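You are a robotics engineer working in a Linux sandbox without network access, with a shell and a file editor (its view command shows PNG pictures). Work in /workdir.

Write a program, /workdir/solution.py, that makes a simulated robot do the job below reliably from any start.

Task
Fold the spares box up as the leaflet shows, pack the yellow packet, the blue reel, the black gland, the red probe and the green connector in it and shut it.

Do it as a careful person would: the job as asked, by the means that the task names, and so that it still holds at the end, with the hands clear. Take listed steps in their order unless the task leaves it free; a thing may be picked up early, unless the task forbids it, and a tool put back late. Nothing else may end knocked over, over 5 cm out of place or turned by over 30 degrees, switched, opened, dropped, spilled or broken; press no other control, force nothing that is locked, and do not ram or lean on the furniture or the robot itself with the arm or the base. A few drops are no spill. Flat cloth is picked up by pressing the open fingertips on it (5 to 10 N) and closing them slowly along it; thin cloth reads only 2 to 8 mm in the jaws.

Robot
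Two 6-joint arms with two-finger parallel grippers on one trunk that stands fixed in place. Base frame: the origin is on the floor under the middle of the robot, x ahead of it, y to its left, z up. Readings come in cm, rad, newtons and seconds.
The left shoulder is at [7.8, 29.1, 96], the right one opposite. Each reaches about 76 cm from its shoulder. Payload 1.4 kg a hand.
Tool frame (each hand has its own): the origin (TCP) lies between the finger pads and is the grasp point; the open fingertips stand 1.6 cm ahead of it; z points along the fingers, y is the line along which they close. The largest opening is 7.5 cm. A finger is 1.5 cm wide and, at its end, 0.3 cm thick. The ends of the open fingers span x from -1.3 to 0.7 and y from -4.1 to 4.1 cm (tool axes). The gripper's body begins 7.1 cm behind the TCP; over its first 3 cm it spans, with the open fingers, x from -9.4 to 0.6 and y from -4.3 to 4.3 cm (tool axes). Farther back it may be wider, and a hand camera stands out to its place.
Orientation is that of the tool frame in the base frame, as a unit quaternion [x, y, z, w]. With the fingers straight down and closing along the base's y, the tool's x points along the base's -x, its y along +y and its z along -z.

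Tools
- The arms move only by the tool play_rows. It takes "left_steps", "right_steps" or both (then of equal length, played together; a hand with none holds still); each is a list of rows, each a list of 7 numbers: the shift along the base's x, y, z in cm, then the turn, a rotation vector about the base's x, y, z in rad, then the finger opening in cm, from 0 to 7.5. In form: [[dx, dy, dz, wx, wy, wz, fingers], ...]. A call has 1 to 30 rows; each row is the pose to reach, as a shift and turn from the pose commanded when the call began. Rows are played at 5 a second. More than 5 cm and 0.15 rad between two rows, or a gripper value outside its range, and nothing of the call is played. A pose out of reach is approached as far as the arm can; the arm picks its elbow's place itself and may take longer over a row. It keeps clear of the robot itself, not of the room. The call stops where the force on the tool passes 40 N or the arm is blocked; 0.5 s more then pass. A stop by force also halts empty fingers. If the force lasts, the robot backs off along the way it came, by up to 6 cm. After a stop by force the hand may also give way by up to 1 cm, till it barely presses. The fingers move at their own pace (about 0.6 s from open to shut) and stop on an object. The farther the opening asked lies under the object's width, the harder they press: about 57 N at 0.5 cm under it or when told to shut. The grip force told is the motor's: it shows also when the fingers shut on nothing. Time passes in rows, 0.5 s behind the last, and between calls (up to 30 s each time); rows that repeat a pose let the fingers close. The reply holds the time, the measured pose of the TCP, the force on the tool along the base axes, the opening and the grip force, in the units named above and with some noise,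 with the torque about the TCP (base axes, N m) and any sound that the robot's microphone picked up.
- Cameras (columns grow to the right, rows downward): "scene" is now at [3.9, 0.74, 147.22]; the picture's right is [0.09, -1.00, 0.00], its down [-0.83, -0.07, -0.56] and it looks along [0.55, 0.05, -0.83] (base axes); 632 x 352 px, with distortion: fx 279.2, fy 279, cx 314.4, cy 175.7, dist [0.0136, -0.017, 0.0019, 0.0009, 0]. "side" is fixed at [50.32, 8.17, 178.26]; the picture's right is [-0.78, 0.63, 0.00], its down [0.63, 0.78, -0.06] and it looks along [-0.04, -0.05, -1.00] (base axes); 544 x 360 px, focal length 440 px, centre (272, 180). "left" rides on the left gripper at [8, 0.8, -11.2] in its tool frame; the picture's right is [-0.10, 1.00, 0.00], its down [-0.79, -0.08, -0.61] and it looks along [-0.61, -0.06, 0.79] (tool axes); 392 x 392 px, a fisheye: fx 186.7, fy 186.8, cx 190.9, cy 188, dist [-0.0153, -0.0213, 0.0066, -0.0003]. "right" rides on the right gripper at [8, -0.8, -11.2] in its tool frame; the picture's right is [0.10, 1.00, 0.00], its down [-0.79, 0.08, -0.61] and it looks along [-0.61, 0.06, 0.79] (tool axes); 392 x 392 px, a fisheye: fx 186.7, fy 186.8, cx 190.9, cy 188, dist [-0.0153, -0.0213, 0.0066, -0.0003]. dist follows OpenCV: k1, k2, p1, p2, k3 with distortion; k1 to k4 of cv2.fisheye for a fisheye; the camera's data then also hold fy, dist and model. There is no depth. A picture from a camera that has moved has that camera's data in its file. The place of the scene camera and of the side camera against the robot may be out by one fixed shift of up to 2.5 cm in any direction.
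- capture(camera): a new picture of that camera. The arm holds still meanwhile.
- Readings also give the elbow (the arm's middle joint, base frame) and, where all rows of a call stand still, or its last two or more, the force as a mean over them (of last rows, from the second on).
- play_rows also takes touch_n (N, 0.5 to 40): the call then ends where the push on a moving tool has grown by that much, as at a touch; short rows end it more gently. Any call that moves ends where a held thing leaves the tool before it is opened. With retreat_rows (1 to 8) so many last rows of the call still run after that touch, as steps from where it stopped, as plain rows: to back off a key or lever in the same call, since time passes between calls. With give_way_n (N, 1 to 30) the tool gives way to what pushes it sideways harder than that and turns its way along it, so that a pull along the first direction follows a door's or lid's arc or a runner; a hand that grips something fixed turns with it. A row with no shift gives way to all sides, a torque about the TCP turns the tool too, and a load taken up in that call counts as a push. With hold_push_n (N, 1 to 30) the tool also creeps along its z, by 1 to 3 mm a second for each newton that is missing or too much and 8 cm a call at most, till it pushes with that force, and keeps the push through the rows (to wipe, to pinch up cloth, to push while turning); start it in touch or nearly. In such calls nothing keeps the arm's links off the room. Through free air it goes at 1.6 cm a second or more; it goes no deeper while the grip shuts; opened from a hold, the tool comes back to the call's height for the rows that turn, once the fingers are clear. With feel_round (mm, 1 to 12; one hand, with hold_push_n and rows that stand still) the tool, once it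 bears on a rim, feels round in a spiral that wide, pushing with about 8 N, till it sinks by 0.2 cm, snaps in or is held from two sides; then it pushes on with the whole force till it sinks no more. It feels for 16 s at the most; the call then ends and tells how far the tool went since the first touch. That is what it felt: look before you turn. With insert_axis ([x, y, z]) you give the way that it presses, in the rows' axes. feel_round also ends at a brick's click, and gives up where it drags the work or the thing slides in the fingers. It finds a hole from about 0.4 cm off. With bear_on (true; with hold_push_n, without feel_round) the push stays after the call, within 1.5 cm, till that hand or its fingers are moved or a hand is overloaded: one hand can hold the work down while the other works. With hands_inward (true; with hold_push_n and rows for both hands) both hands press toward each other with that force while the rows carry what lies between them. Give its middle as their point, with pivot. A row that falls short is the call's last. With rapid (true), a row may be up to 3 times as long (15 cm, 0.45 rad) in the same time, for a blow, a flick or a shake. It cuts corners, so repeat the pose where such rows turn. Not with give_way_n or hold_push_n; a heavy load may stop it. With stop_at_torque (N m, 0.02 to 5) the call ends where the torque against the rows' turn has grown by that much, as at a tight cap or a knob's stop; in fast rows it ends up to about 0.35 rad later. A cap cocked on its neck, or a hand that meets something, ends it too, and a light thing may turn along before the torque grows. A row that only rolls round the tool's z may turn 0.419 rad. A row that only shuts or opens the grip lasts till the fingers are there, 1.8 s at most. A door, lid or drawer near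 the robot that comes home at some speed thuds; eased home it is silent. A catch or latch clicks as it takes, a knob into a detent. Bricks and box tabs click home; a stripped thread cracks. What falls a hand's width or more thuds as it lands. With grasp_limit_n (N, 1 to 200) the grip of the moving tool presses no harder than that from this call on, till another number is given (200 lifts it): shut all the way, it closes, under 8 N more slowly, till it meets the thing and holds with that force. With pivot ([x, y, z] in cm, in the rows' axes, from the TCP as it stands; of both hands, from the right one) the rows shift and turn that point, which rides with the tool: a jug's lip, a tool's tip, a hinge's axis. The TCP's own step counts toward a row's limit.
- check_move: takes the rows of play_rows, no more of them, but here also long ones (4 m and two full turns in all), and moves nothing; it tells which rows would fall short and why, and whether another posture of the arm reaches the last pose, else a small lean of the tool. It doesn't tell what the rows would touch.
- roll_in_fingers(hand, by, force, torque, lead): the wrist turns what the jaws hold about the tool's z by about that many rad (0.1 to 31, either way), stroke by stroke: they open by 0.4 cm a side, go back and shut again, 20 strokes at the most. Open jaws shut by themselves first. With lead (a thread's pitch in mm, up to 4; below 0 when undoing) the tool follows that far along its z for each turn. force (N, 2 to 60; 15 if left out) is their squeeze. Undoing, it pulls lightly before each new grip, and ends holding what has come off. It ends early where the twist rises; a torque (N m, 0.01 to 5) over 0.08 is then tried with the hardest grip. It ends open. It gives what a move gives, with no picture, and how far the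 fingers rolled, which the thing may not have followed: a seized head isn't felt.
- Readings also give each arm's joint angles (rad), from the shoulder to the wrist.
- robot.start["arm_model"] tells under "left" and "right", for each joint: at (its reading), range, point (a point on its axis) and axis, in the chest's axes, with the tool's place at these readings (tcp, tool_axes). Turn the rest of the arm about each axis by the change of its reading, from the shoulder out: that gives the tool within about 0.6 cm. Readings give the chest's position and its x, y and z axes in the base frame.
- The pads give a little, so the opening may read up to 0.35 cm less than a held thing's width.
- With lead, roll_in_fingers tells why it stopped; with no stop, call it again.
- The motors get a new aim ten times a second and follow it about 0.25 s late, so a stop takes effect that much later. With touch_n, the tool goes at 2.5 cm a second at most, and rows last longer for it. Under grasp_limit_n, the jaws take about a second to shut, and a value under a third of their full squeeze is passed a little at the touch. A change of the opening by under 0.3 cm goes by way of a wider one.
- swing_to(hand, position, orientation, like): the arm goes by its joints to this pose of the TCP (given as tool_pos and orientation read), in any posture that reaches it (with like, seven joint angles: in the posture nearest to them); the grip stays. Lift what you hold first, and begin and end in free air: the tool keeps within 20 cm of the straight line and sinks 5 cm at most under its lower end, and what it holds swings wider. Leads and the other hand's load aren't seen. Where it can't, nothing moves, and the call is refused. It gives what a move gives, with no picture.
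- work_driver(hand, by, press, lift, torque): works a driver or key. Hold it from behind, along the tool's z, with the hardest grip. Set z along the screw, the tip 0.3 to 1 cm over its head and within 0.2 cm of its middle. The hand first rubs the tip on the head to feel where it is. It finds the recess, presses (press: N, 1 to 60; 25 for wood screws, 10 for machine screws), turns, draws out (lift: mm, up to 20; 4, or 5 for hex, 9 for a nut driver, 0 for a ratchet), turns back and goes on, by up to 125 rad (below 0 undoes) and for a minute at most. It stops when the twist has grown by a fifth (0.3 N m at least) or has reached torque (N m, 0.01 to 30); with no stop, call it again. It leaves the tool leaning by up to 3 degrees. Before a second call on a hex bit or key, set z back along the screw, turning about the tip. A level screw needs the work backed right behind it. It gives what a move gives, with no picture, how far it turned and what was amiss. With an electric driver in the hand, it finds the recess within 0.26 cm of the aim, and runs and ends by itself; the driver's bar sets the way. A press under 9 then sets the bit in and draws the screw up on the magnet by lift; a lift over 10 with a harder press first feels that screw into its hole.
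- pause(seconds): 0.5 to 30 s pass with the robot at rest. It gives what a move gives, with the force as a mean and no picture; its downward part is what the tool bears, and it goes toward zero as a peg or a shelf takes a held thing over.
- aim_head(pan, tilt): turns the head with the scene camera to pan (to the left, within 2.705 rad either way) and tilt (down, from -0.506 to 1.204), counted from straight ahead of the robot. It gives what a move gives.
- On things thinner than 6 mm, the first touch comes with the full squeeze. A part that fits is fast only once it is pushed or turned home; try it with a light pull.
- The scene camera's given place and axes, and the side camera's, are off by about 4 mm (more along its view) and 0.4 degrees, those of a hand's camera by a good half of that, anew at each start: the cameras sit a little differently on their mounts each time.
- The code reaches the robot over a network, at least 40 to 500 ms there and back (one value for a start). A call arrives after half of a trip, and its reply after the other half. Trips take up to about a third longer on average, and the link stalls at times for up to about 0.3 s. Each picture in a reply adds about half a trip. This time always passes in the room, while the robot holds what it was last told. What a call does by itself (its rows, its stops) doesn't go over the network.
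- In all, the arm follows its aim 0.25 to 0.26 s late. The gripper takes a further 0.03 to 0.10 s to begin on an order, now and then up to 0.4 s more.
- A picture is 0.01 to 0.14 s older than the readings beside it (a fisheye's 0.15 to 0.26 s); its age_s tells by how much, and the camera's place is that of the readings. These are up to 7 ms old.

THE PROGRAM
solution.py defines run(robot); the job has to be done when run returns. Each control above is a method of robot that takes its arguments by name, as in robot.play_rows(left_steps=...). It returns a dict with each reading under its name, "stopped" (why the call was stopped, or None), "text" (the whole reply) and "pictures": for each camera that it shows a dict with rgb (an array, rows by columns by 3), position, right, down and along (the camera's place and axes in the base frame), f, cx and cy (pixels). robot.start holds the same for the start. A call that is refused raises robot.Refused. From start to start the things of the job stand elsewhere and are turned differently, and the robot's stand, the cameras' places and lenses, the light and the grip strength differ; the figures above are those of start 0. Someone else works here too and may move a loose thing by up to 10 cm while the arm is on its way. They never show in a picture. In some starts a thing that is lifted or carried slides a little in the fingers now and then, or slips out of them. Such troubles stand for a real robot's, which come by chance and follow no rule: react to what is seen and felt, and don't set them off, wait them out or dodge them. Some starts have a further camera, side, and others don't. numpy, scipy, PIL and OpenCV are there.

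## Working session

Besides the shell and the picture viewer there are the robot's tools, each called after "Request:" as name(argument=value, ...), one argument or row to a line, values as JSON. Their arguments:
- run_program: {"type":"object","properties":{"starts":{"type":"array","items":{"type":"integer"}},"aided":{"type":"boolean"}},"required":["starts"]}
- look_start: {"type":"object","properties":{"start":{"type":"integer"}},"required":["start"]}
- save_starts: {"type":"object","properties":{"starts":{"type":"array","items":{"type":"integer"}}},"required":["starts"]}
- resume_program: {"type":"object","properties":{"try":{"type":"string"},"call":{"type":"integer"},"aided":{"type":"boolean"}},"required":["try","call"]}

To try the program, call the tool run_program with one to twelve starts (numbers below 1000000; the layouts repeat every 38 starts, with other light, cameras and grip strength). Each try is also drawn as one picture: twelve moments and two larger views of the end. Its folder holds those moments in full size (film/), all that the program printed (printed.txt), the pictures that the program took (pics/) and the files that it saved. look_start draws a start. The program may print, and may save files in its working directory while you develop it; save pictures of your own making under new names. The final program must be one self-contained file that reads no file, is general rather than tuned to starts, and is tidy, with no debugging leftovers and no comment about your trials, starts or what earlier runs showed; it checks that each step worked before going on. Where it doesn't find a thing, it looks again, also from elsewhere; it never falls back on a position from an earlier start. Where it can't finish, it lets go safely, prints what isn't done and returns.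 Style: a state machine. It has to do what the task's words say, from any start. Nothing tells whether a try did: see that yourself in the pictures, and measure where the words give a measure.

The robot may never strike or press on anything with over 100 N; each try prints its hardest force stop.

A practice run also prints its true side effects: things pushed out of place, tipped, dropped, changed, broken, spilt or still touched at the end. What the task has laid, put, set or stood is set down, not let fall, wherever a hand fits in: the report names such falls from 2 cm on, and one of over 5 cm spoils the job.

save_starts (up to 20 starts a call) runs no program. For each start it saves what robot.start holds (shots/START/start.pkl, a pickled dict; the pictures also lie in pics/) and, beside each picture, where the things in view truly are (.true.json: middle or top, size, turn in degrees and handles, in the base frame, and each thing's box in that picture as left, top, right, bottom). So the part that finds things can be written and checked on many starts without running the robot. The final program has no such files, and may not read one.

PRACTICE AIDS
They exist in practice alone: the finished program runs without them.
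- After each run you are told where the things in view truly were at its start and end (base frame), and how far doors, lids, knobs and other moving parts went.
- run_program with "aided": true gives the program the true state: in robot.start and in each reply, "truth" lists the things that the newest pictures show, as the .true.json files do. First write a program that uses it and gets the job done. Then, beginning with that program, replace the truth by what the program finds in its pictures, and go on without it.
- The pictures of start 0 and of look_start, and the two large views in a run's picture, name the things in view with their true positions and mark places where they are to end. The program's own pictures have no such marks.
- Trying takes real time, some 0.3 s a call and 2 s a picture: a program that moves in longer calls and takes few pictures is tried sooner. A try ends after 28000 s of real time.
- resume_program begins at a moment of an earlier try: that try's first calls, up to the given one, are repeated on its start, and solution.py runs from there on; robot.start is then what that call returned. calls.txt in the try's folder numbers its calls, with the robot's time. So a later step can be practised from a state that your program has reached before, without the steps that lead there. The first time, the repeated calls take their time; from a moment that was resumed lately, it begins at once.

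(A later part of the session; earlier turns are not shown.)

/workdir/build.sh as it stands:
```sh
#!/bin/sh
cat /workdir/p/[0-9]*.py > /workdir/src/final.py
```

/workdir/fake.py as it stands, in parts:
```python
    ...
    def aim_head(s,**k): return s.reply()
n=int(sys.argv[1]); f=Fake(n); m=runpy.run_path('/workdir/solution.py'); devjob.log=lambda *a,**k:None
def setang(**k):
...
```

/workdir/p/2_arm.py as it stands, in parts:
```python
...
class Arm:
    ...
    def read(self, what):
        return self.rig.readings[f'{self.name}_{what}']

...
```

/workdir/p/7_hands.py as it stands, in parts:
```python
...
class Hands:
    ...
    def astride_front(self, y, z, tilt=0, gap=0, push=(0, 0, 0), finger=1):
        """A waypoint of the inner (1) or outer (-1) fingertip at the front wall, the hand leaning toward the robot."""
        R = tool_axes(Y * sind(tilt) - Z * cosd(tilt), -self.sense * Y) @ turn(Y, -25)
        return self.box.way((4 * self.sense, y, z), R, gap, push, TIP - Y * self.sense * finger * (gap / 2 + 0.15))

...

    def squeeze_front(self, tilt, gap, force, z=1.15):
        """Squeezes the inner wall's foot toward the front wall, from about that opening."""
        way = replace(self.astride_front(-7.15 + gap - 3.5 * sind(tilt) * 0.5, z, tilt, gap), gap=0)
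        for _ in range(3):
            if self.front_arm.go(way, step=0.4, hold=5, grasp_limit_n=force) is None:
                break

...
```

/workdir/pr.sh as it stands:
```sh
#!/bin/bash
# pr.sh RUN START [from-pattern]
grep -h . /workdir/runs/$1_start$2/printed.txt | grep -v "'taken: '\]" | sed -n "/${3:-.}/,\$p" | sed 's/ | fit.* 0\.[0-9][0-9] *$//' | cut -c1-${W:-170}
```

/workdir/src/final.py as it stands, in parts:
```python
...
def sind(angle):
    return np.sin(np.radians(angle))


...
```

```bash
cd /workdir; python3 - <<'E'
def sub(f,a,b):
    s=open(f).read(); assert s.count(a)==1,(f,a,s.count(a)); open(f,'w').write(s.replace(a,b))
sub('p/7_hands.py','''    def squeeze_front(self, tilt, gap, force, z=1.15):
        """Squeezes the inner wall's foot toward the front wall, from about that opening."""
        way = replace(self.astride_front(-7.15 + gap - 3.5 * sind(tilt) * 0.5, z, tilt, gap), gap=0)''','''    def squeeze_front(self, tilt, force):
        """Squeezes the inner wall's foot toward the front wall."""
        way = replace(self.astride_front(-6.05, 1.15, tilt, 1.1 + 4.2 * max(0, -sind(tilt))), gap=0)''')
import re
s=open('solution.py').read()
s=re.sub(r'squeeze_front\(([-\w]+),[\d.]+,(\d+)\)',r'squeeze_front(\1,\2)',s); open('solution.py','w').write(s)
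E
grep -o 'squeeze_front([^)]*)' solution.py | tr '\n' ' '; ./build.sh; cat > sub.py <<'E'
def sub(f,a,b):
    s=open(f).read(); assert s.count(a)==1,(f,a,s.count(a)); open(f,'w').write(s.replace(a,b))
def cut(f,a,b,new):
    s=open(f).read(); i=s.index(a); j=s.index(b,i) if b else len(s); open(f,'w').write(s[:i]+new+s[j:])
E
```

```text
squeeze_front(-8,45) squeeze_front(0,45) squeeze_front(0,200) squeeze_front(t,40) squeeze_front(0,13) squeeze_front(0,50) squeeze_front(0,7) 
```

Request:
run_program(
  starts=[33,1,8,14,15,20],
  aided=true,
)

```text
start 33: the program ran to its end; ended at 924 s after 486 calls; force stops 0; side effects: spares box is still touched; picture: runs/057_start33/film.png
truly, at the start (base frame, cm): spares box middle [39.9, 2.1, 72.1], turned -176.0 degrees; yellow packet middle [37.2, 27.1, 73.0], turned 24.0 degrees; spares box inside top [39.9, 1.9, 72.3], turned -176.0 degrees; blue reel middle [60.2, 26.9, 72.9], turned -42.0 degrees; black gland middle [33.8, 36.4, 73.1], turned 178.0 degrees; red probe middle [52.7, -43.5, 73.0], turned 3.0 degrees; green connector middle [60.2, -18.3, 73.0], turned -63.0 degrees; surge arrester socket middle [37.0, -58.5, 74.3], turned -83.0 degrees; black plug-in fuse middle [35.0, -66.0, 73.1], turned -86.0 degrees; black fuse holder middle [50.0, -60.5, 75.1], turned -94.0 degrees; red fuse holder middle [50.0, -66.5, 75.1], turned -85.0 degrees; red plug-in fuse middle [35.0, -72.0, 73.1], turned -98.0 degrees; spares box right front ear middle [27.5, 11.0, 72.1], turned to -0.0 degrees (shut 90.0, open 0.0); spares box inner wall middle [38.8, 17.5, 72.1], turned to -0.0 degrees (shut 90.0, open 0.0); spares box wall top middle [39.0, 14.7, 72.1], turned to -0.0 degrees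 (shut 90.0, open 0.0); spares box front wall middle [39.2, 11.8, 72.1], turned to -0.0 degrees (shut 90.0, open 0.0)
truly, at the end (base frame, cm): spares box middle [40.6, -0.3, 72.1], turned -180.0 degrees; yellow packet middle [41.8, 36.5, 73.0], turned 11.0 degrees; spares box inside top [40.6, -0.5, 72.3], turned -180.0 degrees; blue reel middle [60.2, 26.9, 72.9], turned -42.0 degrees; black gland middle [33.8, 36.4, 73.1], turned 178.0 degrees; red probe middle [52.7, -43.5, 73.0], turned 3.0 degrees; green connector middle [56.6, -30.6, 73.0], turned -90.0 degrees; spares box inner wall middle [40.6, 6.1, 74.9], turned to 99.1 degrees (shut 90.0, open 0.0); spares box front wall middle [40.6, 6.9, 74.7], turned to 89.5 degrees (shut 90.0, open 0.0); spares box wall top middle [40.6, 6.5, 77.3], turned to 79.9 degrees (shut 90.0, open 0.0); spares box right front ear middle [34.3, 6.5, 74.7], turned to 89.6 degrees (shut 90.0, open 0.0); spares box left front ear middle [46.8, 6.5, 74.8], turned to 89.6 degrees (shut 90.0, open 0.0); spares box right side middle [31.4, -0.4, 74.7], turned to 90.0 degrees (shut 90.0, open 0.0); spares box left side middle [49.8, -0.3, 74.7], turned to 88.7 degrees (shut 90.0, open 0.0); spares box right back ear middle [34.3, -7.1, 74.7], turned to 92.4 degrees (shut 90.0, open 0.0); spares box left back ear middle [47.0, -6.9, 74.8], turned to 93.9 degrees (shut 90.0, open 0.0)
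truly, parts that move: spares box right front ear turns from 90 (shut) to 0 (open) degrees: -0 at the start, -40.1 to 172 on the way, 89.6 at the end; spares box inner wall turns from 90 (shut) to 0 (open) degrees: -0 at the start, -1.4 to 112 on the way, 99.1 at the end; spares box wall top turns from 90 (shut) to 0 (open) degrees: -0 at the start, -0.1 to 97.1 on the way, 79.9 at the end; spares box front wall turns from 90 (shut) to 0 (open) degrees: -0 at the start, -0.3 to 90.5 on the way, 89.5 at the end; spares box lid flap turns from 90 (shut) to 0 (open) degrees: 0 at the start, 0 to 172 on the way, 100.7 at the end; spares box right lid wing turns from 90 (shut) to 0 (open) degrees: 0 at the start, 0 to 172 on the way, 100.7 at the end; spares box lid turns from 90 (shut) to 0 (open) degrees: 0 at the start, -1.7 to 1.1 on the way, -0.7 at the end; spares box left lid wing turns from 90 (shut) to 0 (open) degrees: 0 at the start, 0 to 172 on the way, 89.9 at the end

start 1: the program ran to its end; ended at 1329 s after 678 calls; force stops 2, the hardest at 40 N; side effects: none; picture: runs/057_start1/film.png
truly, at the start (base frame, cm): spares box middle [50.7, 3.8, 72.1], turned 169.0 degrees; yellow packet middle [45.0, 30.3, 73.0], turned 104.0 degrees; spares box inside top [50.6, 3.6, 72.3], turned 169.0 degrees; blue reel middle [32.6, 26.9, 72.9], turned 44.0 degrees; black gland middle [41.5, 21.1, 73.1], turned 57.0 degrees; red probe middle [42.5, -35.6, 73.0], turned -149.0 degrees; green connector middle [59.3, -34.0, 73.0], turned -146.0 degrees; spares box right lid wing middle [36.5, -13.0, 72.1], turned to 0.0 degrees (shut 90.0, open 0.0); spares box right back ear middle [37.3, -3.4, 72.1], turned to 0.0 degrees (shut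 90.0, open 0.0); spares box lid middle [47.0, -14.7, 72.1], turned to -0.0 degrees (shut 90.0, open 0.0); spares box lid flap middle [45.3, -23.3, 72.1], turned to 0.0 degrees (shut 90.0, open 0.0); spares box back wall middle [48.8, -5.7, 72.1], turned to -0.0 degrees (shut 90.0, open 0.0); spares box right front ear middle [41.1, 15.7, 72.1], turned to -0.0 degrees (shut 90.0, open 0.0); spares box right side middle [39.2, 6.1, 72.1], turned to 0.0 degrees (shut 90.0, open 0.0); spares box left lid wing middle [57.3, -17.1, 72.1], turned to 0.0 degrees (shut 90.0, open 0.0); spares box left back ear middle [60.3, -8.0, 72.1], turned to 0.0 degrees (shut 90.0, open 0.0)
truly, at the end (base frame, cm): spares box middle [39.8, -0.8, 72.1], turned -179.0 degrees; yellow packet middle [45.0, 30.3, 73.0], turned 104.0 degrees; spares box inside top [39.8, -0.9, 72.3], turned -179.0 degrees; blue reel middle [54.3, 26.9, 72.9], turned -3.0 degrees; black gland middle [37.8, 30.4, 73.1], turned 93.0 degrees; red probe middle [36.9, -41.9, 73.0], turned -108.0 degrees; green connector middle [59.3, -34.0, 73.0], turned -146.0 degrees; spares box lid flap middle [40.2, -24.8, 79.0], turned to 97.5 degrees (shut 90.0, open 0.0); spares box right lid wing middle [29.6, -19.5, 76.1], turned to 21.9 degrees (shut 90.0, open 0.0); spares box lid middle [40.1, -19.2, 75.3], turned to -0.4 degrees (shut 90.0, open 0.0); spares box wall top middle [39.7, 6.1, 77.3], turned to 80.5 degrees (shut 90.0, open 0.0); spares box right front ear middle [33.5, 6.0, 74.7], turned to 89.6 degrees (shut 90.0, open 0.0); spares box front wall middle [39.7, 6.4, 74.7], turned to 89.5 degrees (shut 90.0, open 0.0); spares box left lid wing middle [48.4, -18.9, 77.2], turned to 101.3 degrees (shut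 90.0, open 0.0); spares box inner wall middle [39.7, 5.7, 74.9], turned to 98.6 degrees (shut 90.0, open 0.0); spares box left front ear middle [46.0, 6.2, 74.8], turned to 89.6 degrees (shut 90.0, open 0.0)
truly, parts that move: spares box right lid wing turns from 90 (shut) to 0 (open) degrees: 0 at the start, 0 to 51.8 on the way, 21.9 at the end; spares box right back ear turns from 90 (shut) to 0 (open) degrees: 0 at the start, -29.9 to 172 on the way, 92.5 at the end; spares box lid turns from 90 (shut) to 0 (open) degrees: -0 at the start, -3.7 to 2.1 on the way, -0.4 at the end; spares box lid flap turns from 90 (shut) to 0 (open) degrees: 0 at the start, 0 to 172 on the way, 97.5 at the end; spares box back wall turns from 90 (shut) to 0 (open) degrees: -0 at the start, -0.4 to 2.6 on the way, -0.1 at the end; spares box right front ear turns from 90 (shut) to 0 (open) degrees: -0 at the start, -29.4 to 170 on the way, 89.6 at the end; spares box right side turns from 90 (shut) to 0 (open) degrees: 0 at the start, 0 to 148.8 on the way, 89.6 at the end; spares box left lid wing turns from 90 (shut) to 0 (open) degrees: 0 at the start, 0 to 172 on the way, 101.3 at the end

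start 8: the program ran to its end; ended at 1399 s after 701 calls; force stops 1, the hardest at 40 N; side effects: none; picture: runs/057_start8/film.png
truly, at the start (base frame, cm): spares box middle [41.7, 4.4, 72.1], turned -180.0 degrees; yellow packet middle [47.1, 36.9, 73.0], turned 84.0 degrees; spares box inside top [41.8, 4.2, 72.3], turned -180.0 degrees; blue reel middle [33.4, 33.0, 72.9], turned -68.0 degrees; black gland middle [50.4, 28.5, 73.1], turned -135.0 degrees; red probe middle [30.3, -30.6, 73.0], turned -96.0 degrees; green connector middle [41.1, -34.4, 73.0], turned 18.0 degrees; spares box right front ear middle [30.0, 14.1, 72.1], turned to -0.0 degrees (shut 90.0, open 0.0); spares box right side middle [30.0, 4.3, 72.1], turned to 0.0 degrees (shut 90.0, open 0.0); spares box right back ear middle [30.1, -5.4, 72.1], turned to 0.0 degrees (shut 90.0, open 0.0); spares box front wall middle [41.7, 14.1, 72.1], turned to -0.0 degrees (shut 90.0, open 0.0); spares box wall top middle [41.7, 17.0, 72.1], turned to -0.0 degrees (shut 90.0, open 0.0); spares box inner wall middle [41.7, 19.8, 72.1], turned to -0.0 degrees (shut 90.0, open 0.0); spares box right lid wing middle [31.2, -14.9, 72.1], turned to 0.0 degrees (shut 90.0, open 0.0); spares box back wall middle [41.8, -5.3, 72.1], turned to -0.0 degrees (shut 90.0, open 0.0); spares box lid middle [41.9, -14.5, 72.1], turned to -0.0 degrees (shut 90.0, open 0.0)
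truly, at the end (base frame, cm): spares box middle [39.4, -0.6, 72.1], turned -179.0 degrees; yellow packet middle [47.1, 36.9, 73.0], turned 84.0 degrees; spares box inside top [39.4, -0.7, 72.3], turned -179.0 degrees; blue reel middle [33.4, 33.0, 72.9], turned -68.0 degrees; black gland middle [50.4, 28.5, 73.1], turned -135.0 degrees; red probe middle [29.8, -39.8, 73.0], turned -109.0 degrees; green connector middle [44.7, -41.3, 73.0], turned -16.0 degrees; spares box lid flap middle [39.8, -24.8, 79.2], turned to 92.0 degrees (shut 90.0, open 0.0); spares box right lid wing middle [29.2, -19.3, 76.3], turned to 24.9 degrees (shut 90.0, open 0.0); spares box wall top middle [39.2, 9.8, 76.4], turned to 50.9 degrees (shut 90.0, open 0.0); spares box lid middle [39.7, -19.0, 75.4], turned to -0.5 degrees (shut 90.0, open 0.0); spares box inner wall middle [39.2, 7.3, 77.4], turned to 62.4 degrees (shut 90.0, open 0.0); spares box front wall middle [39.2, 8.2, 74.1], turned to 49.7 degrees (shut 90.0, open 0.0); spares box right front ear middle [33.0, 6.2, 74.7], turned to 89.4 degrees (shut 90.0, open 0.0); spares box left lid wing middle [48.0, -18.7, 77.3], turned to 101.4 degrees (shut 90.0, open 0.0); spares box left front ear middle [45.8, 6.5, 75.0], turned to 87.7 degrees (shut 90.0, open 0.0)
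truly, parts that move: spares box right front ear turns from 90 (shut) to 0 (open) degrees: -0 at the start, -44.7 to 172 on the way, 89.4 at the end; spares box right side turns from 90 (shut) to 0 (open) degrees: 0 at the start, 0 to 152.9 on the way, 89.6 at the end; spares box right back ear turns from 90 (shut) to 0 (open) degrees: 0 at the start, -45.1 to 172 on the way, 91.2 at the end; spares box front wall turns from 90 (shut) to 0 (open) degrees: -0 at the start, -0.2 to 90.5 on the way, 49.7 at the end; spares box wall top turns from 90 (shut) to 0 (open) degrees: -0 at the start, -0.1 to 97.3 on the way, 50.9 at the end; spares box inner wall turns from 90 (shut) to 0 (open) degrees: -0 at the start, -1.3 to 110.2 on the way, 62.4 at the end; spares box right lid wing turns from 90 (shut) to 0 (open) degrees: 0 at the start, 0 to 76.3 on the way, 24.9 at the end; spares box back wall turns from 90 (shut) to 0 (open) degrees: -0 at the start, -0.2 to 3 on the way, -0 at the end

start 14: the program ran to its end; ended at 1175 s after 556 calls; force stops 0; side effects: none; picture: runs/057_start14/film.png
truly, at the start (base frame, cm): spares box middle [45.1, 1.4, 72.1], turned 150.0 degrees; yellow packet middle [38.1, 34.6, 73.0], turned 33.0 degrees; spares box inside top [45.0, 1.3, 72.3], turned 150.0 degrees; blue reel middle [62.4, 20.0, 72.9], turned 6.0 degrees; black gland middle [53.9, 32.3, 73.1], turned -126.0 degrees; red probe middle [50.7, -39.0, 73.0], turned -110.0 degrees; green connector middle [65.4, -8.7, 73.0], turned 115.0 degrees; surge arrester socket middle [42.0, -58.5, 74.3], turned -83.0 degrees; spares box lid flap middle [31.1, -22.5, 72.1], turned to 0.0 degrees (shut 90.0, open 0.0); black plug-in fuse middle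 [40.0, -66.0, 73.1], turned -86.0 degrees; spares box left lid wing middle [44.6, -20.5, 72.1], turned to 0.0 degrees (shut 90.0, open 0.0); red plug-in fuse middle [40.0, -72.0, 73.1], turned -98.0 degrees; black fuse holder middle [55.0, -60.5, 75.1], turned -94.0 degrees; spares box lid middle [35.5, -14.9, 72.1], turned to -0.0 degrees (shut 90.0, open 0.0); red fuse holder middle [55.0, -66.5, 75.1], turned -85.0 degrees; spares box right lid wing middle [26.2, -9.8, 72.1], turned to 0.0 degrees (shut 90.0, open 0.0)
truly, at the end (base frame, cm): spares box middle [40.3, 0.2, 72.1], turned -180.0 degrees; yellow packet middle [38.1, 34.6, 73.0], turned 33.0 degrees; spares box inside top [40.3, 0.0, 72.3], turned -180.0 degrees; blue reel middle [62.4, 20.0, 72.9], turned 6.0 degrees; black gland middle [53.9, 32.3, 73.1], turned -126.0 degrees; red probe middle [50.7, -39.0, 73.0], turned -110.0 degrees; green connector middle [65.4, -8.7, 73.0], turned 115.0 degrees; spares box lid flap middle [40.5, -23.9, 79.0], turned to 98.3 degrees (shut 90.0, open 0.0); spares box right lid wing middle [31.9, -18.2, 77.2], turned to 97.1 degrees (shut 90.0, open 0.0); spares box wall top middle [40.2, 10.8, 76.3], turned to 41.2 degrees (shut 90.0, open 0.0); spares box inner wall middle [40.2, 8.5, 77.7], turned to 64.2 degrees (shut 90.0, open 0.0); spares box lid middle [40.4, -18.3, 75.3], turned to -0.4 degrees (shut 90.0, open 0.0); spares box right front ear middle [33.9, 7.0, 74.8], turned to 89.7 degrees (shut 90.0, open 0.0); spares box front wall middle [40.2, 9.1, 74.1], turned to 47.9 degrees (shut 90.0, open 0.0); spares box left lid wing middle [48.9, -18.0, 77.2], turned to 97.3 degrees (shut 90.0, open 0.0); spares box left front ear middle [46.6, 7.1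, 74.9], turned to 88.2 degrees (shut 90.0, open 0.0)
truly, parts that move: spares box lid flap turns from 90 (shut) to 0 (open) degrees: 0 at the start, 0 to 172 on the way, 98.3 at the end; spares box left lid wing turns from 90 (shut) to 0 (open) degrees: 0 at the start, 0 to 172 on the way, 97.3 at the end; spares box lid turns from 90 (shut) to 0 (open) degrees: -0 at the start, -3.1 to 2.9 on the way, -0.4 at the end; spares box right lid wing turns from 90 (shut) to 0 (open) degrees: 0 at the start, 0 to 165.8 on the way, 97.1 at the end; spares box right front ear turns from 90 (shut) to 0 (open) degrees: -0 at the start, -37.2 to 171.9 on the way, 89.7 at the end; spares box left back ear turns from 90 (shut) to 0 (open) degrees: 0 at the start, -21.9 to 172 on the way, 94 at the end; spares box inner wall turns from 90 (shut) to 0 (open) degrees: -0 at the start, -1 to 111.6 on the way, 64.2 at the end; spares box right side turns from 90 (shut) to 0 (open) degrees: -0 at the start, -0 to 150.9 on the way, 88.9 at the end

start 15: the program ran to its end; ended at 1088 s after 529 calls; force stops 1, the hardest at 40 N; side effects: none; picture: runs/057_start15/film.png
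truly, at the start (base frame, cm): spares box middle [46.5, -10.3, 72.1], turned -29.0 degrees; yellow packet middle [43.2, 19.6, 73.0], turned -161.0 degrees; spares box inside top [46.6, -10.1, 72.3], turned -29.0 degrees; blue reel middle [34.8, 20.6, 72.9], turned -84.0 degrees; black gland middle [47.7, 27.8, 73.1], turned -148.0 degrees; red probe middle [44.7, -52.2, 73.0], turned -106.0 degrees; green connector middle [51.1, -33.5, 73.0], turned 73.0 degrees; spares box left front ear middle [31.6, -13.1, 72.1], turned to -0.0 degrees (shut 90.0, open 0.0); spares box left back ear middle [41.0, 3.9, 72.1], turned to 0.0 degrees (shut 90.0, open 0.0); spares box left side middle [36.3, -4.6, 72.1], turned to 0.0 degrees (shut 90.0, open 0.0); spares box inner wall middle [39.0, -23.8, 72.1], turned to -0.0 degrees (shut 90.0, open 0.0); spares box wall top middle [40.4, -21.3, 72.1], turned to -0.0 degrees (shut 90.0, open 0.0); spares box front wall middle [41.8, -18.8, 72.1], turned to -0.0 degrees (shut 90.0, open 0.0); spares box left lid wing middle [46.6, 11.7, 72.1], turned to 0.0 degrees (shut 90.0, open 0.0); spares box back wall middle [51.2, -1.8, 72.1], turned to -0.0 degrees (shut 90.0, open 0.0); spares box right front ear middle [52.0, -24.5, 72.1], turned to -0.0 degrees (shut 90.0, open 0.0)
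truly, at the end (base frame, cm): spares box middle [39.8, 1.2, 72.2], turned -2.0 degrees; yellow packet middle [58.8, 30.1, 73.0], turned 180.0 degrees; spares box inside top [39.8, 1.4, 72.3], turned -2.0 degrees; blue reel middle [53.0, 33.2, 72.9], turned 3.0 degrees; black gland middle [58.6, 23.4, 73.1], turned -98.0 degrees; red probe middle [44.7, -52.2, 73.0], turned -106.0 degrees; green connector middle [51.1, -33.5, 73.0], turned 73.0 degrees; spares box lid middle [40.5, 20.1, 72.2], turned to 0.0 degrees (shut 90.0, open 0.0); spares box back wall middle [40.2, 10.9, 72.2], turned to -0.0 degrees (shut 90.0, open 0.0); spares box right lid wing middle [48.8, 20.1, 74.0], turned to 101.6 degrees (shut 90.0, open 0.0); spares box left lid wing middle [32.2, 20.7, 74.0], turned to 101.1 degrees (shut 90.0, open 0.0); spares box left back ear middle [33.8, 8.2, 74.7], turned to 90.6 degrees (shut 90.0, open 0.0); spares box right back ear middle [46.4, 7.6, 74.7], turned to 94.1 degrees (shut 90.0, open 0.0); spares box lid flap middle [40.8, 28.7, 73.0], turned to 22.5 degrees (shut 90.0, open 0.0); spares box right side middle [49.0, 0.9, 74.7], turned to 89.8 degrees (shut 90.0, open 0.0); spares box left side middle [30.7, 1.5, 74.7], turned to 90.0 degrees (shut 90.0, open 0.0)
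truly, parts that move: spares box left front ear turns from 90 (shut) to 0 (open) degrees: -0 at the start, -39.9 to 172 on the way, 89.6 at the end; spares box left back ear turns from 90 (shut) to 0 (open) degrees: 0 at the start, -40.3 to 172 on the way, 90.6 at the end; spares box left side turns from 90 (shut) to 0 (open) degrees: 0 at the start, 0 to 151.6 on the way, 90 at the end; spares box inner wall turns from 90 (shut) to 0 (open) degrees: -0 at the start, -0.2 to 110.6 on the way, 104.8 at the end; spares box wall top turns from 90 (shut) to 0 (open) degrees: -0 at the start, -0.1 to 75.1 on the way, 74.1 at the end; spares box front wall turns from 90 (shut) to 0 (open) degrees: -0 at the start, -0.2 to 90.5 on the way, 89.7 at the end; spares box left lid wing turns from 90 (shut) to 0 (open) degrees: 0 at the start, 0 to 172 on the way, 101.1 at the end; spares box back wall turns from 90 (shut) to 0 (open) degrees: -0 at the start, -1.1 to 3.7 on the way, -0 at the end

start 20: the program ran to its end; ended at 796 s after 332 calls; force stops 0; side effects: none; picture: runs/057_start20/film.png
truly, at the start (base frame, cm): spares box middle [45.8, -5.1, 72.1], turned 177.0 degrees; yellow packet middle [66.1, 14.8, 73.0], turned -94.0 degrees; spares box inside top [45.8, -5.3, 72.3], turned 177.0 degrees; blue reel middle [38.8, 20.2, 72.9], turned -172.0 degrees; black gland middle [31.5, 15.6, 73.1], turned 74.0 degrees; red probe middle [32.6, -38.9, 73.0], turned 98.0 degrees; green connector middle [40.8, -43.1, 73.0], turned -74.0 degrees; spares box right front ear middle [34.6, 5.2, 72.1], turned to -0.0 degrees (shut 90.0, open 0.0); spares box right lid wing middle [34.3, -23.8, 72.1], turned to 0.0 degrees (shut 90.0, open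 0.0); spares box right back ear middle [33.6, -14.2, 72.1], turned to 0.0 degrees (shut 90.0, open 0.0); spares box right side middle [34.1, -4.5, 72.1], turned to 0.0 degrees (shut 90.0, open 0.0); spares box wall top middle [46.4, 7.5, 72.1], turned to -0.0 degrees (shut 90.0, open 0.0); spares box front wall middle [46.2, 4.6, 72.1], turned to -0.0 degrees (shut 90.0, open 0.0); spares box inner wall middle [46.5, 10.4, 72.1], turned to -0.0 degrees (shut 90.0, open 0.0); spares box lid middle [44.9, -24.0, 72.1], turned to -0.0 degrees (shut 90.0, open 0.0); spares box back wall middle [45.3, -14.8, 72.1], turned to -0.0 degrees (shut 90.0, open 0.0)
truly, at the end (base frame, cm): spares box middle [41.7, -0.4, 72.1], turned 167.0 degrees; yellow packet middle [66.1, 14.8, 73.0], turned -94.0 degrees; spares box inside top [41.7, -0.6, 72.3], turned 167.0 degrees; blue reel middle [54.4, 26.1, 72.9], turned -80.0 degrees; black gland middle [57.1, 18.6, 73.1], turned 78.0 degrees; red probe middle [32.6, -38.9, 73.0], turned 98.0 degrees; green connector middle [40.8, -43.1, 73.0], turned -74.0 degrees; spares box lid flap middle [35.7, -27.4, 72.2], turned to 0.3 degrees (shut 90.0, open 0.0); spares box right front ear middle [34.6, 11.1, 74.7], turned to -4.5 degrees (shut 90.0, open 0.0); spares box lid middle [37.6, -18.9, 72.2], turned to -0.2 degrees (shut 90.0, open 0.0); spares box inner wall middle [45.0, 14.4, 73.4], turned to 0.3 degrees (shut 90.0, open 0.0); spares box right lid wing middle [27.2, -16.9, 72.2], turned to 0.3 degrees (shut 90.0, open 0.0); spares box wall top middle [44.4, 11.9, 72.3], turned to 22.4 degrees (shut 90.0, open 0.0); spares box left lid wing middle [47.9, -21.5, 72.2], turned to 0.3 degrees (shut 90.0, open 0.0); spares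 box front wall middle [43.8, 9.1, 72.2], turned to 0.2 degrees (shut 90.0, open 0.0); spares box right side middle [32.7, 1.6, 74.7], turned to 88.6 degrees (shut 90.0, open 0.0)
truly, parts that move: spares box right front ear turns from 90 (shut) to 0 (open) degrees: -0 at the start, -29.3 to 0.2 on the way, -4.5 at the end; spares box right lid wing turns from 90 (shut) to 0 (open) degrees: 0 at the start, 0 to 0.3 on the way, 0.3 at the end; spares box right back ear turns from 90 (shut) to 0 (open) degrees: 0 at the start, -29.8 to 172 on the way, 95.9 at the end; spares box right side turns from 90 (shut) to 0 (open) degrees: 0 at the start, 0 to 148.8 on the way, 88.6 at the end; spares box wall top turns from 90 (shut) to 0 (open) degrees: -0 at the start, -0.1 to 53.9 on the way, 22.4 at the end; spares box front wall turns from 90 (shut) to 0 (open) degrees: -0 at the start, -0.2 to 0.5 on the way, 0.2 at the end; spares box inner wall turns from 90 (shut) to 0 (open) degrees: -0 at the start, -1.2 to 14.7 on the way, 0.3 at the end; spares box lid turns from 90 (shut) to 0 (open) degrees: -0 at the start, -0.4 to 0.1 on the way, -0.2 at the end
```

```bash
cd /workdir; for s in 33 1 15 8 14; do echo "== $s"; W=150 ./pr.sh 057 $s roll_front | sed '/^pinch_up/,$d' | sed 's/ @[^ ]* t0//'; done
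```

```text
== 33
roll_front
     rolled FW=89 WT=97 IW=62 LFE=93? RFE=90 gap 2.45 f2 [-1.0, 1.9, 5.9] [0.2, -0.1, 19.3]
     tilt-8 FW=90 WT=70 IW=110 LFE=93? RFE=90 gap 1.00 f42 [-3.1, 5.2, 6.2] [0.4, 0.2, 19.1]
     tilt0 FW=90 WT=68 IW=112 LFE=93? RFE=90 gap 0.84 f43 [-1.0, -0.9, 5.6] [0.9, 0.1, 20.3]
     full FW=90 WT=68 IW=112 LFE=93? RFE=90 gap 0.84 f43 [-0.4, 0.8, 5.7] [-0.3, 0.2, 19.8]
     rock FW=90 WT=72 IW=108 LFE=93? RFE=90 gap 0.87 f44 [-0.9, 0.0, 5.5] [-0.5, 0.5, 20.3]
     light FW=90 WT=72 IW=108 LFE=93? RFE=90 gap 0.92 f14 [-0.7, 0.0, 4.5] [-0.2, -0.4, 20.6]
   ! 278 ['heard: click, click']
     slide FW=90 WT=81 IW=100 LFE=93? RFE=90 gap 0.92 f14 [-0.4, -0.9, 18.5] [-1.3, -0.9, 21.0]
     left FW=90 WT=80 IW=99 LFE=93? RFE=90 gap 6.48 f0 [-0.2, 2.3, -0.8] [1.1, -0.8, 19.6]
  look 540s FW=90 WT=80 IW=99 LS=89? LFE=90 LBE=94? RS=90? RFE=90 RBE=93?
== 1
roll_front
     rolled FW=89 WT=96 IW=57 LFE=93? RFE=90 gap 2.94 f1 [-0.2, -2.7, 1.5] [0.0, 0.2, 20.4]
     tilt-8 FW=90 WT=69 IW=111 LFE=93? RFE=90 gap 1.01 f44 [-1.4, 4.3, 6.1] [-0.3, -0.3, 20.5]
     tilt0 FW=90 WT=68 IW=112 LFE=93? RFE=90 gap 0.86 f42 [-2.5, 0.2, 5.5] [1.0, 0.2, 18.9]
     full FW=90 WT=68 IW=112 LFE=93? RFE=90 gap 0.86 f41 [-2.7, 0.0, 4.7] [-0.4, 1.1, 19.5]
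   ! 391 ['heard: click, click']
     rock FW=90 WT=80 IW=101 LFE=93? RFE=90 gap 0.86 f31 [-1.3, -0.2, 4.4] [-0.3, 0.3, 18.8]
     light FW=90 WT=80 IW=101 LFE=93? RFE=90 gap 0.90 f13 [-1.3, -1.1, 3.9] [0.8, 0.1, 19.7]
     slide FW=90 WT=81 IW=99 LFE=93? RFE=90 gap 0.90 f13 [0.8, -2.5, 15.5] [-1.1, 0.5, 20.3]
     left FW=90 WT=80 IW=99 LFE=93? RFE=90 gap 6.51 f0 [0.4, 0.9, -1.0] [0.4, 0.3, 19.2]
  look 761s FW=90 WT=80 IW=99 LS=89? LFE=90 LBE=93? RS=90? RFE=90 RBE=93?
== 15
roll_front
   STOP 321 row 30 (right hand): the held thing left the tool; the commanded pose [-0.7, 0.2, -0.1] [0.4, 0.5, -0.1]
   STOP 322 row 3 (right hand): the held thing left the tool; the commanded pose  [0.8, -1.1, -1.1] [0.5, 0.4, 0.0]
     rolled FW=87 WT=65 IW=86 LFE=90 RFE=96? gap 3.16 f2 [0.8, -1.1, -1.1] [0.5, 0.4, 0.0]
     tilt-8 FW=90 WT=72 IW=108 LFE=90 RFE=96? @40.3,1.3,359 t2 gap 0.90 f45 [-0.1, -0.4, 2.1] [-0.8, -3.5, 4.9]
     tilt0 FW=90 WT=70 IW=110 LFE=90 RFE=96? @40.3,1.4,359 t1 gap 0.89 f43 [-0.5, 0.5, 0.7] [0.8, 1.8, 4.1]
     full FW=90 WT=70 IW=110 LFE=90 RFE=96? @40.3,1.4,359 t1 gap 0.89 f43 [0.8, -0.7, 1.2] [0.2, 1.3, 3.5]
     rock FW=90 WT=71 IW=110 LFE=90 RFE=96? @40.9,1.6,358 t1 gap 0.87 f44 [-0.5, 1.0, 1.5] [0.7, 1.3, 2.8]
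     light FW=90 WT=71 IW=110 LFE=90 RFE=96? @40.9,1.5,358 t1 gap 0.90 f14 [-0.1, 0.9, 0.4] [0.0, 1.2, 1.7]
   ! 337 row 16 (row 16: meets the other arm; short by 0.6 cm and 0.017 rad)']
     slide FW=90 WT=75 IW=106 LFE=90 RFE=96? @40.9,1.5,358 t2 gap 0.91 f14 [-1.1, 0.4, 0.0] [0.4, 0.5, 16.5]
   ! 340 row 3 (row 3: meets the other arm; short by 2.2 cm and 0.0 rad)']
   ! 341 row 1 (row 1: meets the other arm; short by 1.9 cm and 0.0 rad)']
   ! 343 row 1 (row 1: meets the other arm; short by 2.5 cm and 0.0 rad)']
   STOP 349 row 11 (left hand): the force on the tool passed its limit at 40 N (t [0.4, 0.5, 1.2] [0.4, -0.5, -0.7]
recover
   ! 350 row 4 (row 4: meets the other arm; short by 2.3 cm and 0.0 rad)']
  look 722s FW=90 WT=74 IW=105 LS=90 LFE=90 LBE=91 RS=90 RFE=90 RBE=94
== 8
roll_front
     rolled FW=89 WT=97 IW=61 LFE=90? RFE=90 gap 2.77 f5 [0.7, 0.7, 2.2] [-0.3, -1.4, 20.3]
     full FW=90 WT=70 IW=110 LFE=90? RFE=90 gap 0.85 f53 [-0.9, 0.1, 6.2] [-0.4, -0.1, 21.2]
     tilt-8 FW=90 WT=73 IW=107 LFE=90? RFE=90 @39.4,0.5,180 t2 gap 0.91 f53 [-4.2, 5.0, 5.8] [-1.1, -1.4, 22.6]
     tilt0 FW=90 WT=71 IW=109 LFE=90? RFE=90 gap 0.84 f53 [-0.2, -0.9, 4.9] [0.0, -1.0, 20.3]
   STOP 344 row 3 (left hand): the force on the tool passed its limit at 40 N (th [-1.5, 0.8, 2.4] [0.6, -0.4, -0.4]
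recover
  look 677s FW=90 WT=70 IW=108 LS=89 LFE=90 LBE=93 RS=90 RFE=90 RBE=92
== 14
roll_front
   STOP 227 row 30 (left hand): the held thing left the tool; the commanded pose  [0.5, 0.4, -0.9] [-0.5, 0.2, -0.2]
     rolled FW=88 WT=74 IW=83 LFE=93? RFE=90 gap 2.27 f5 [1.1, -1.3, 0.4] [-0.6, -0.6, 0.7]
     full FW=90 WT=69 IW=111 LFE=93? RFE=90 gap 0.83 f36 [-0.8, -1.3, 3.1] [-0.9, 0.0, 1.7]
     tilt-8 FW=90 WT=71 IW=109 LFE=93? RFE=90 @40.7,-0.3,182 t3 gap 0.88 f40 [-1.1, 2.1, 4.0] [-0.8, -1.2, 3.7]
     tilt0 FW=90 WT=68 IW=112 LFE=93? RFE=90 @40.7,-0.3,181 t1 gap 0.86 f38 [1.3, -2.9, 1.0] [-0.5, -0.2, 2.6]
     rock FW=90 WT=70 IW=110 LFE=93? RFE=90 @41.1,-0.3,182 t1 gap 0.86 f39 [1.1, -1.6, 1.2] [-0.7, -1.5, 0.9]
     light FW=90 WT=70 IW=110 LFE=93? RFE=90 @41.0,-0.2,182 t1 gap 0.90 f16 [1.0, -1.0, 1.8] [-0.2, -0.7, 0.4]
     slide FW=90 WT=72 IW=108 LFE=93? RFE=90 @41.0,-0.2,182 t1 gap 0.91 f16 [0.5, -0.8, 17.9] [-0.4, -0.7, 1.2]
     press14 FW=90 WT=73 IW=107 LFE=90 RFE=90 @40.9,-0.1,182 t1 gap 0.91 f16 [-0.1, 0.6, 2.5] [0.2, 1.5, 12.8]
   ! 254 row 4 (row 4: meets the other arm; short by 0.7 cm and 0.017 rad)']
     press26 FW=90 WT=73 IW=107 LFE=90 RFE=90 @40.9,-0.1,182 t1 gap 0.91 f16 [-0.7, -0.5, 3.3] [-0.4, 0.3, 14.0]
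   ! 256 row 1 (row 1: meets the other arm; short by 0.4 cm and 0.017 rad)']
     press+sq FW=90 WT=73 IW=108 LFE=90 RFE=90 @40.9,-0.1,182 t1 gap 0.83 f51 [-0.8, 0.8, 3.4] [-0.2, 1.0, 14.4]
     press+7 FW=90 WT=73 IW=107 LFE=90 RFE=90 @40.9,-0.1,182 t1 gap 0.96 f9 [0.0, 1.0, 4.2] [0.0, -0.8, 14.6]
   ! 261 row 2 (row 2: the arm can't take that pose from this posture; short by 1.1 cm and 0.035 rad)"]
   ! 263 row 9 (row 9: meets the other arm; short by 2.9 cm and 0.0 rad)', 'the left forearm leant on something, up to 
   ! 264 row 1 (row 1: meets the other arm; short by 2.4 cm and 0.0 rad)', 'the left forearm leant on something, up to 
   ! 265 row 1 (row 1: meets the other arm; short by 3.0 cm and 0.035 rad)']
   ! 266 row 1 (row 1: meets the other arm; short by 0.4 cm and 0.017 rad)']
   ! 267 row 1 (row 1: meets the other arm; short by 0.5 cm and 0.017 rad)']
   ! 268 row 1 (row 1: meets the other arm; short by 0.5 cm and 0.017 rad)']
   ! 269 row 1 (row 1: meets the other arm; short by 0.4 cm and 0.0 rad)']
   ! 271 row 11 (row 11: the arm can't take that pose from this posture; short by 1.9 cm and 0.0 rad)"]
   ! 272 row 1 (row 1: the arm can't take that pose from this posture; short by 2.4 cm and 0.035 rad)"]
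   ! 274 row 10 (row 10: meets the other arm; short by 3.6 cm and 0.0 rad)', 'the left forearm leant on something, up t
   ! 275 row 1 (row 1: meets the other arm; short by 2.4 cm and 0.0 rad)']
   ! 276 row 1 (row 1: meets the other arm; short by 2.9 cm and 0.035 rad)']
   ! 280 row 1 (row 1: meets the other arm; short by 0.3 cm and 0.0 rad)']
   ! 281 row 1 (row 1: meets the other arm; short by 0.9 cm and 0.0 rad)']
   ! 283 row 1 (row 1: meets the other arm; short by 0.5 cm and 0.0 rad)']
   ! 284 row 1 (row 1: meets the other arm; short by 1.6 cm and 0.0 rad)']
     left FW=56 WT=43 IW=66 LFE=88 RFE=90 gap 6.48 f0 [-0.9, 0.4, 1.0] [1.0, 0.6, 0.2]
   ! 286 row 10 (row 10: the arm can't take that pose from this posture; short by 0.5 cm and 0.0 rad)"]
   ! 289 row 1 (row 1: the arm can't take that pose from this posture; short by 2.5 cm and 0.052 rad)"]
  look 605s FW=52 WT=43 IW=66 LS=87 LFE=88 LBE=95 RS=89 RFE=90 RBE=95
```

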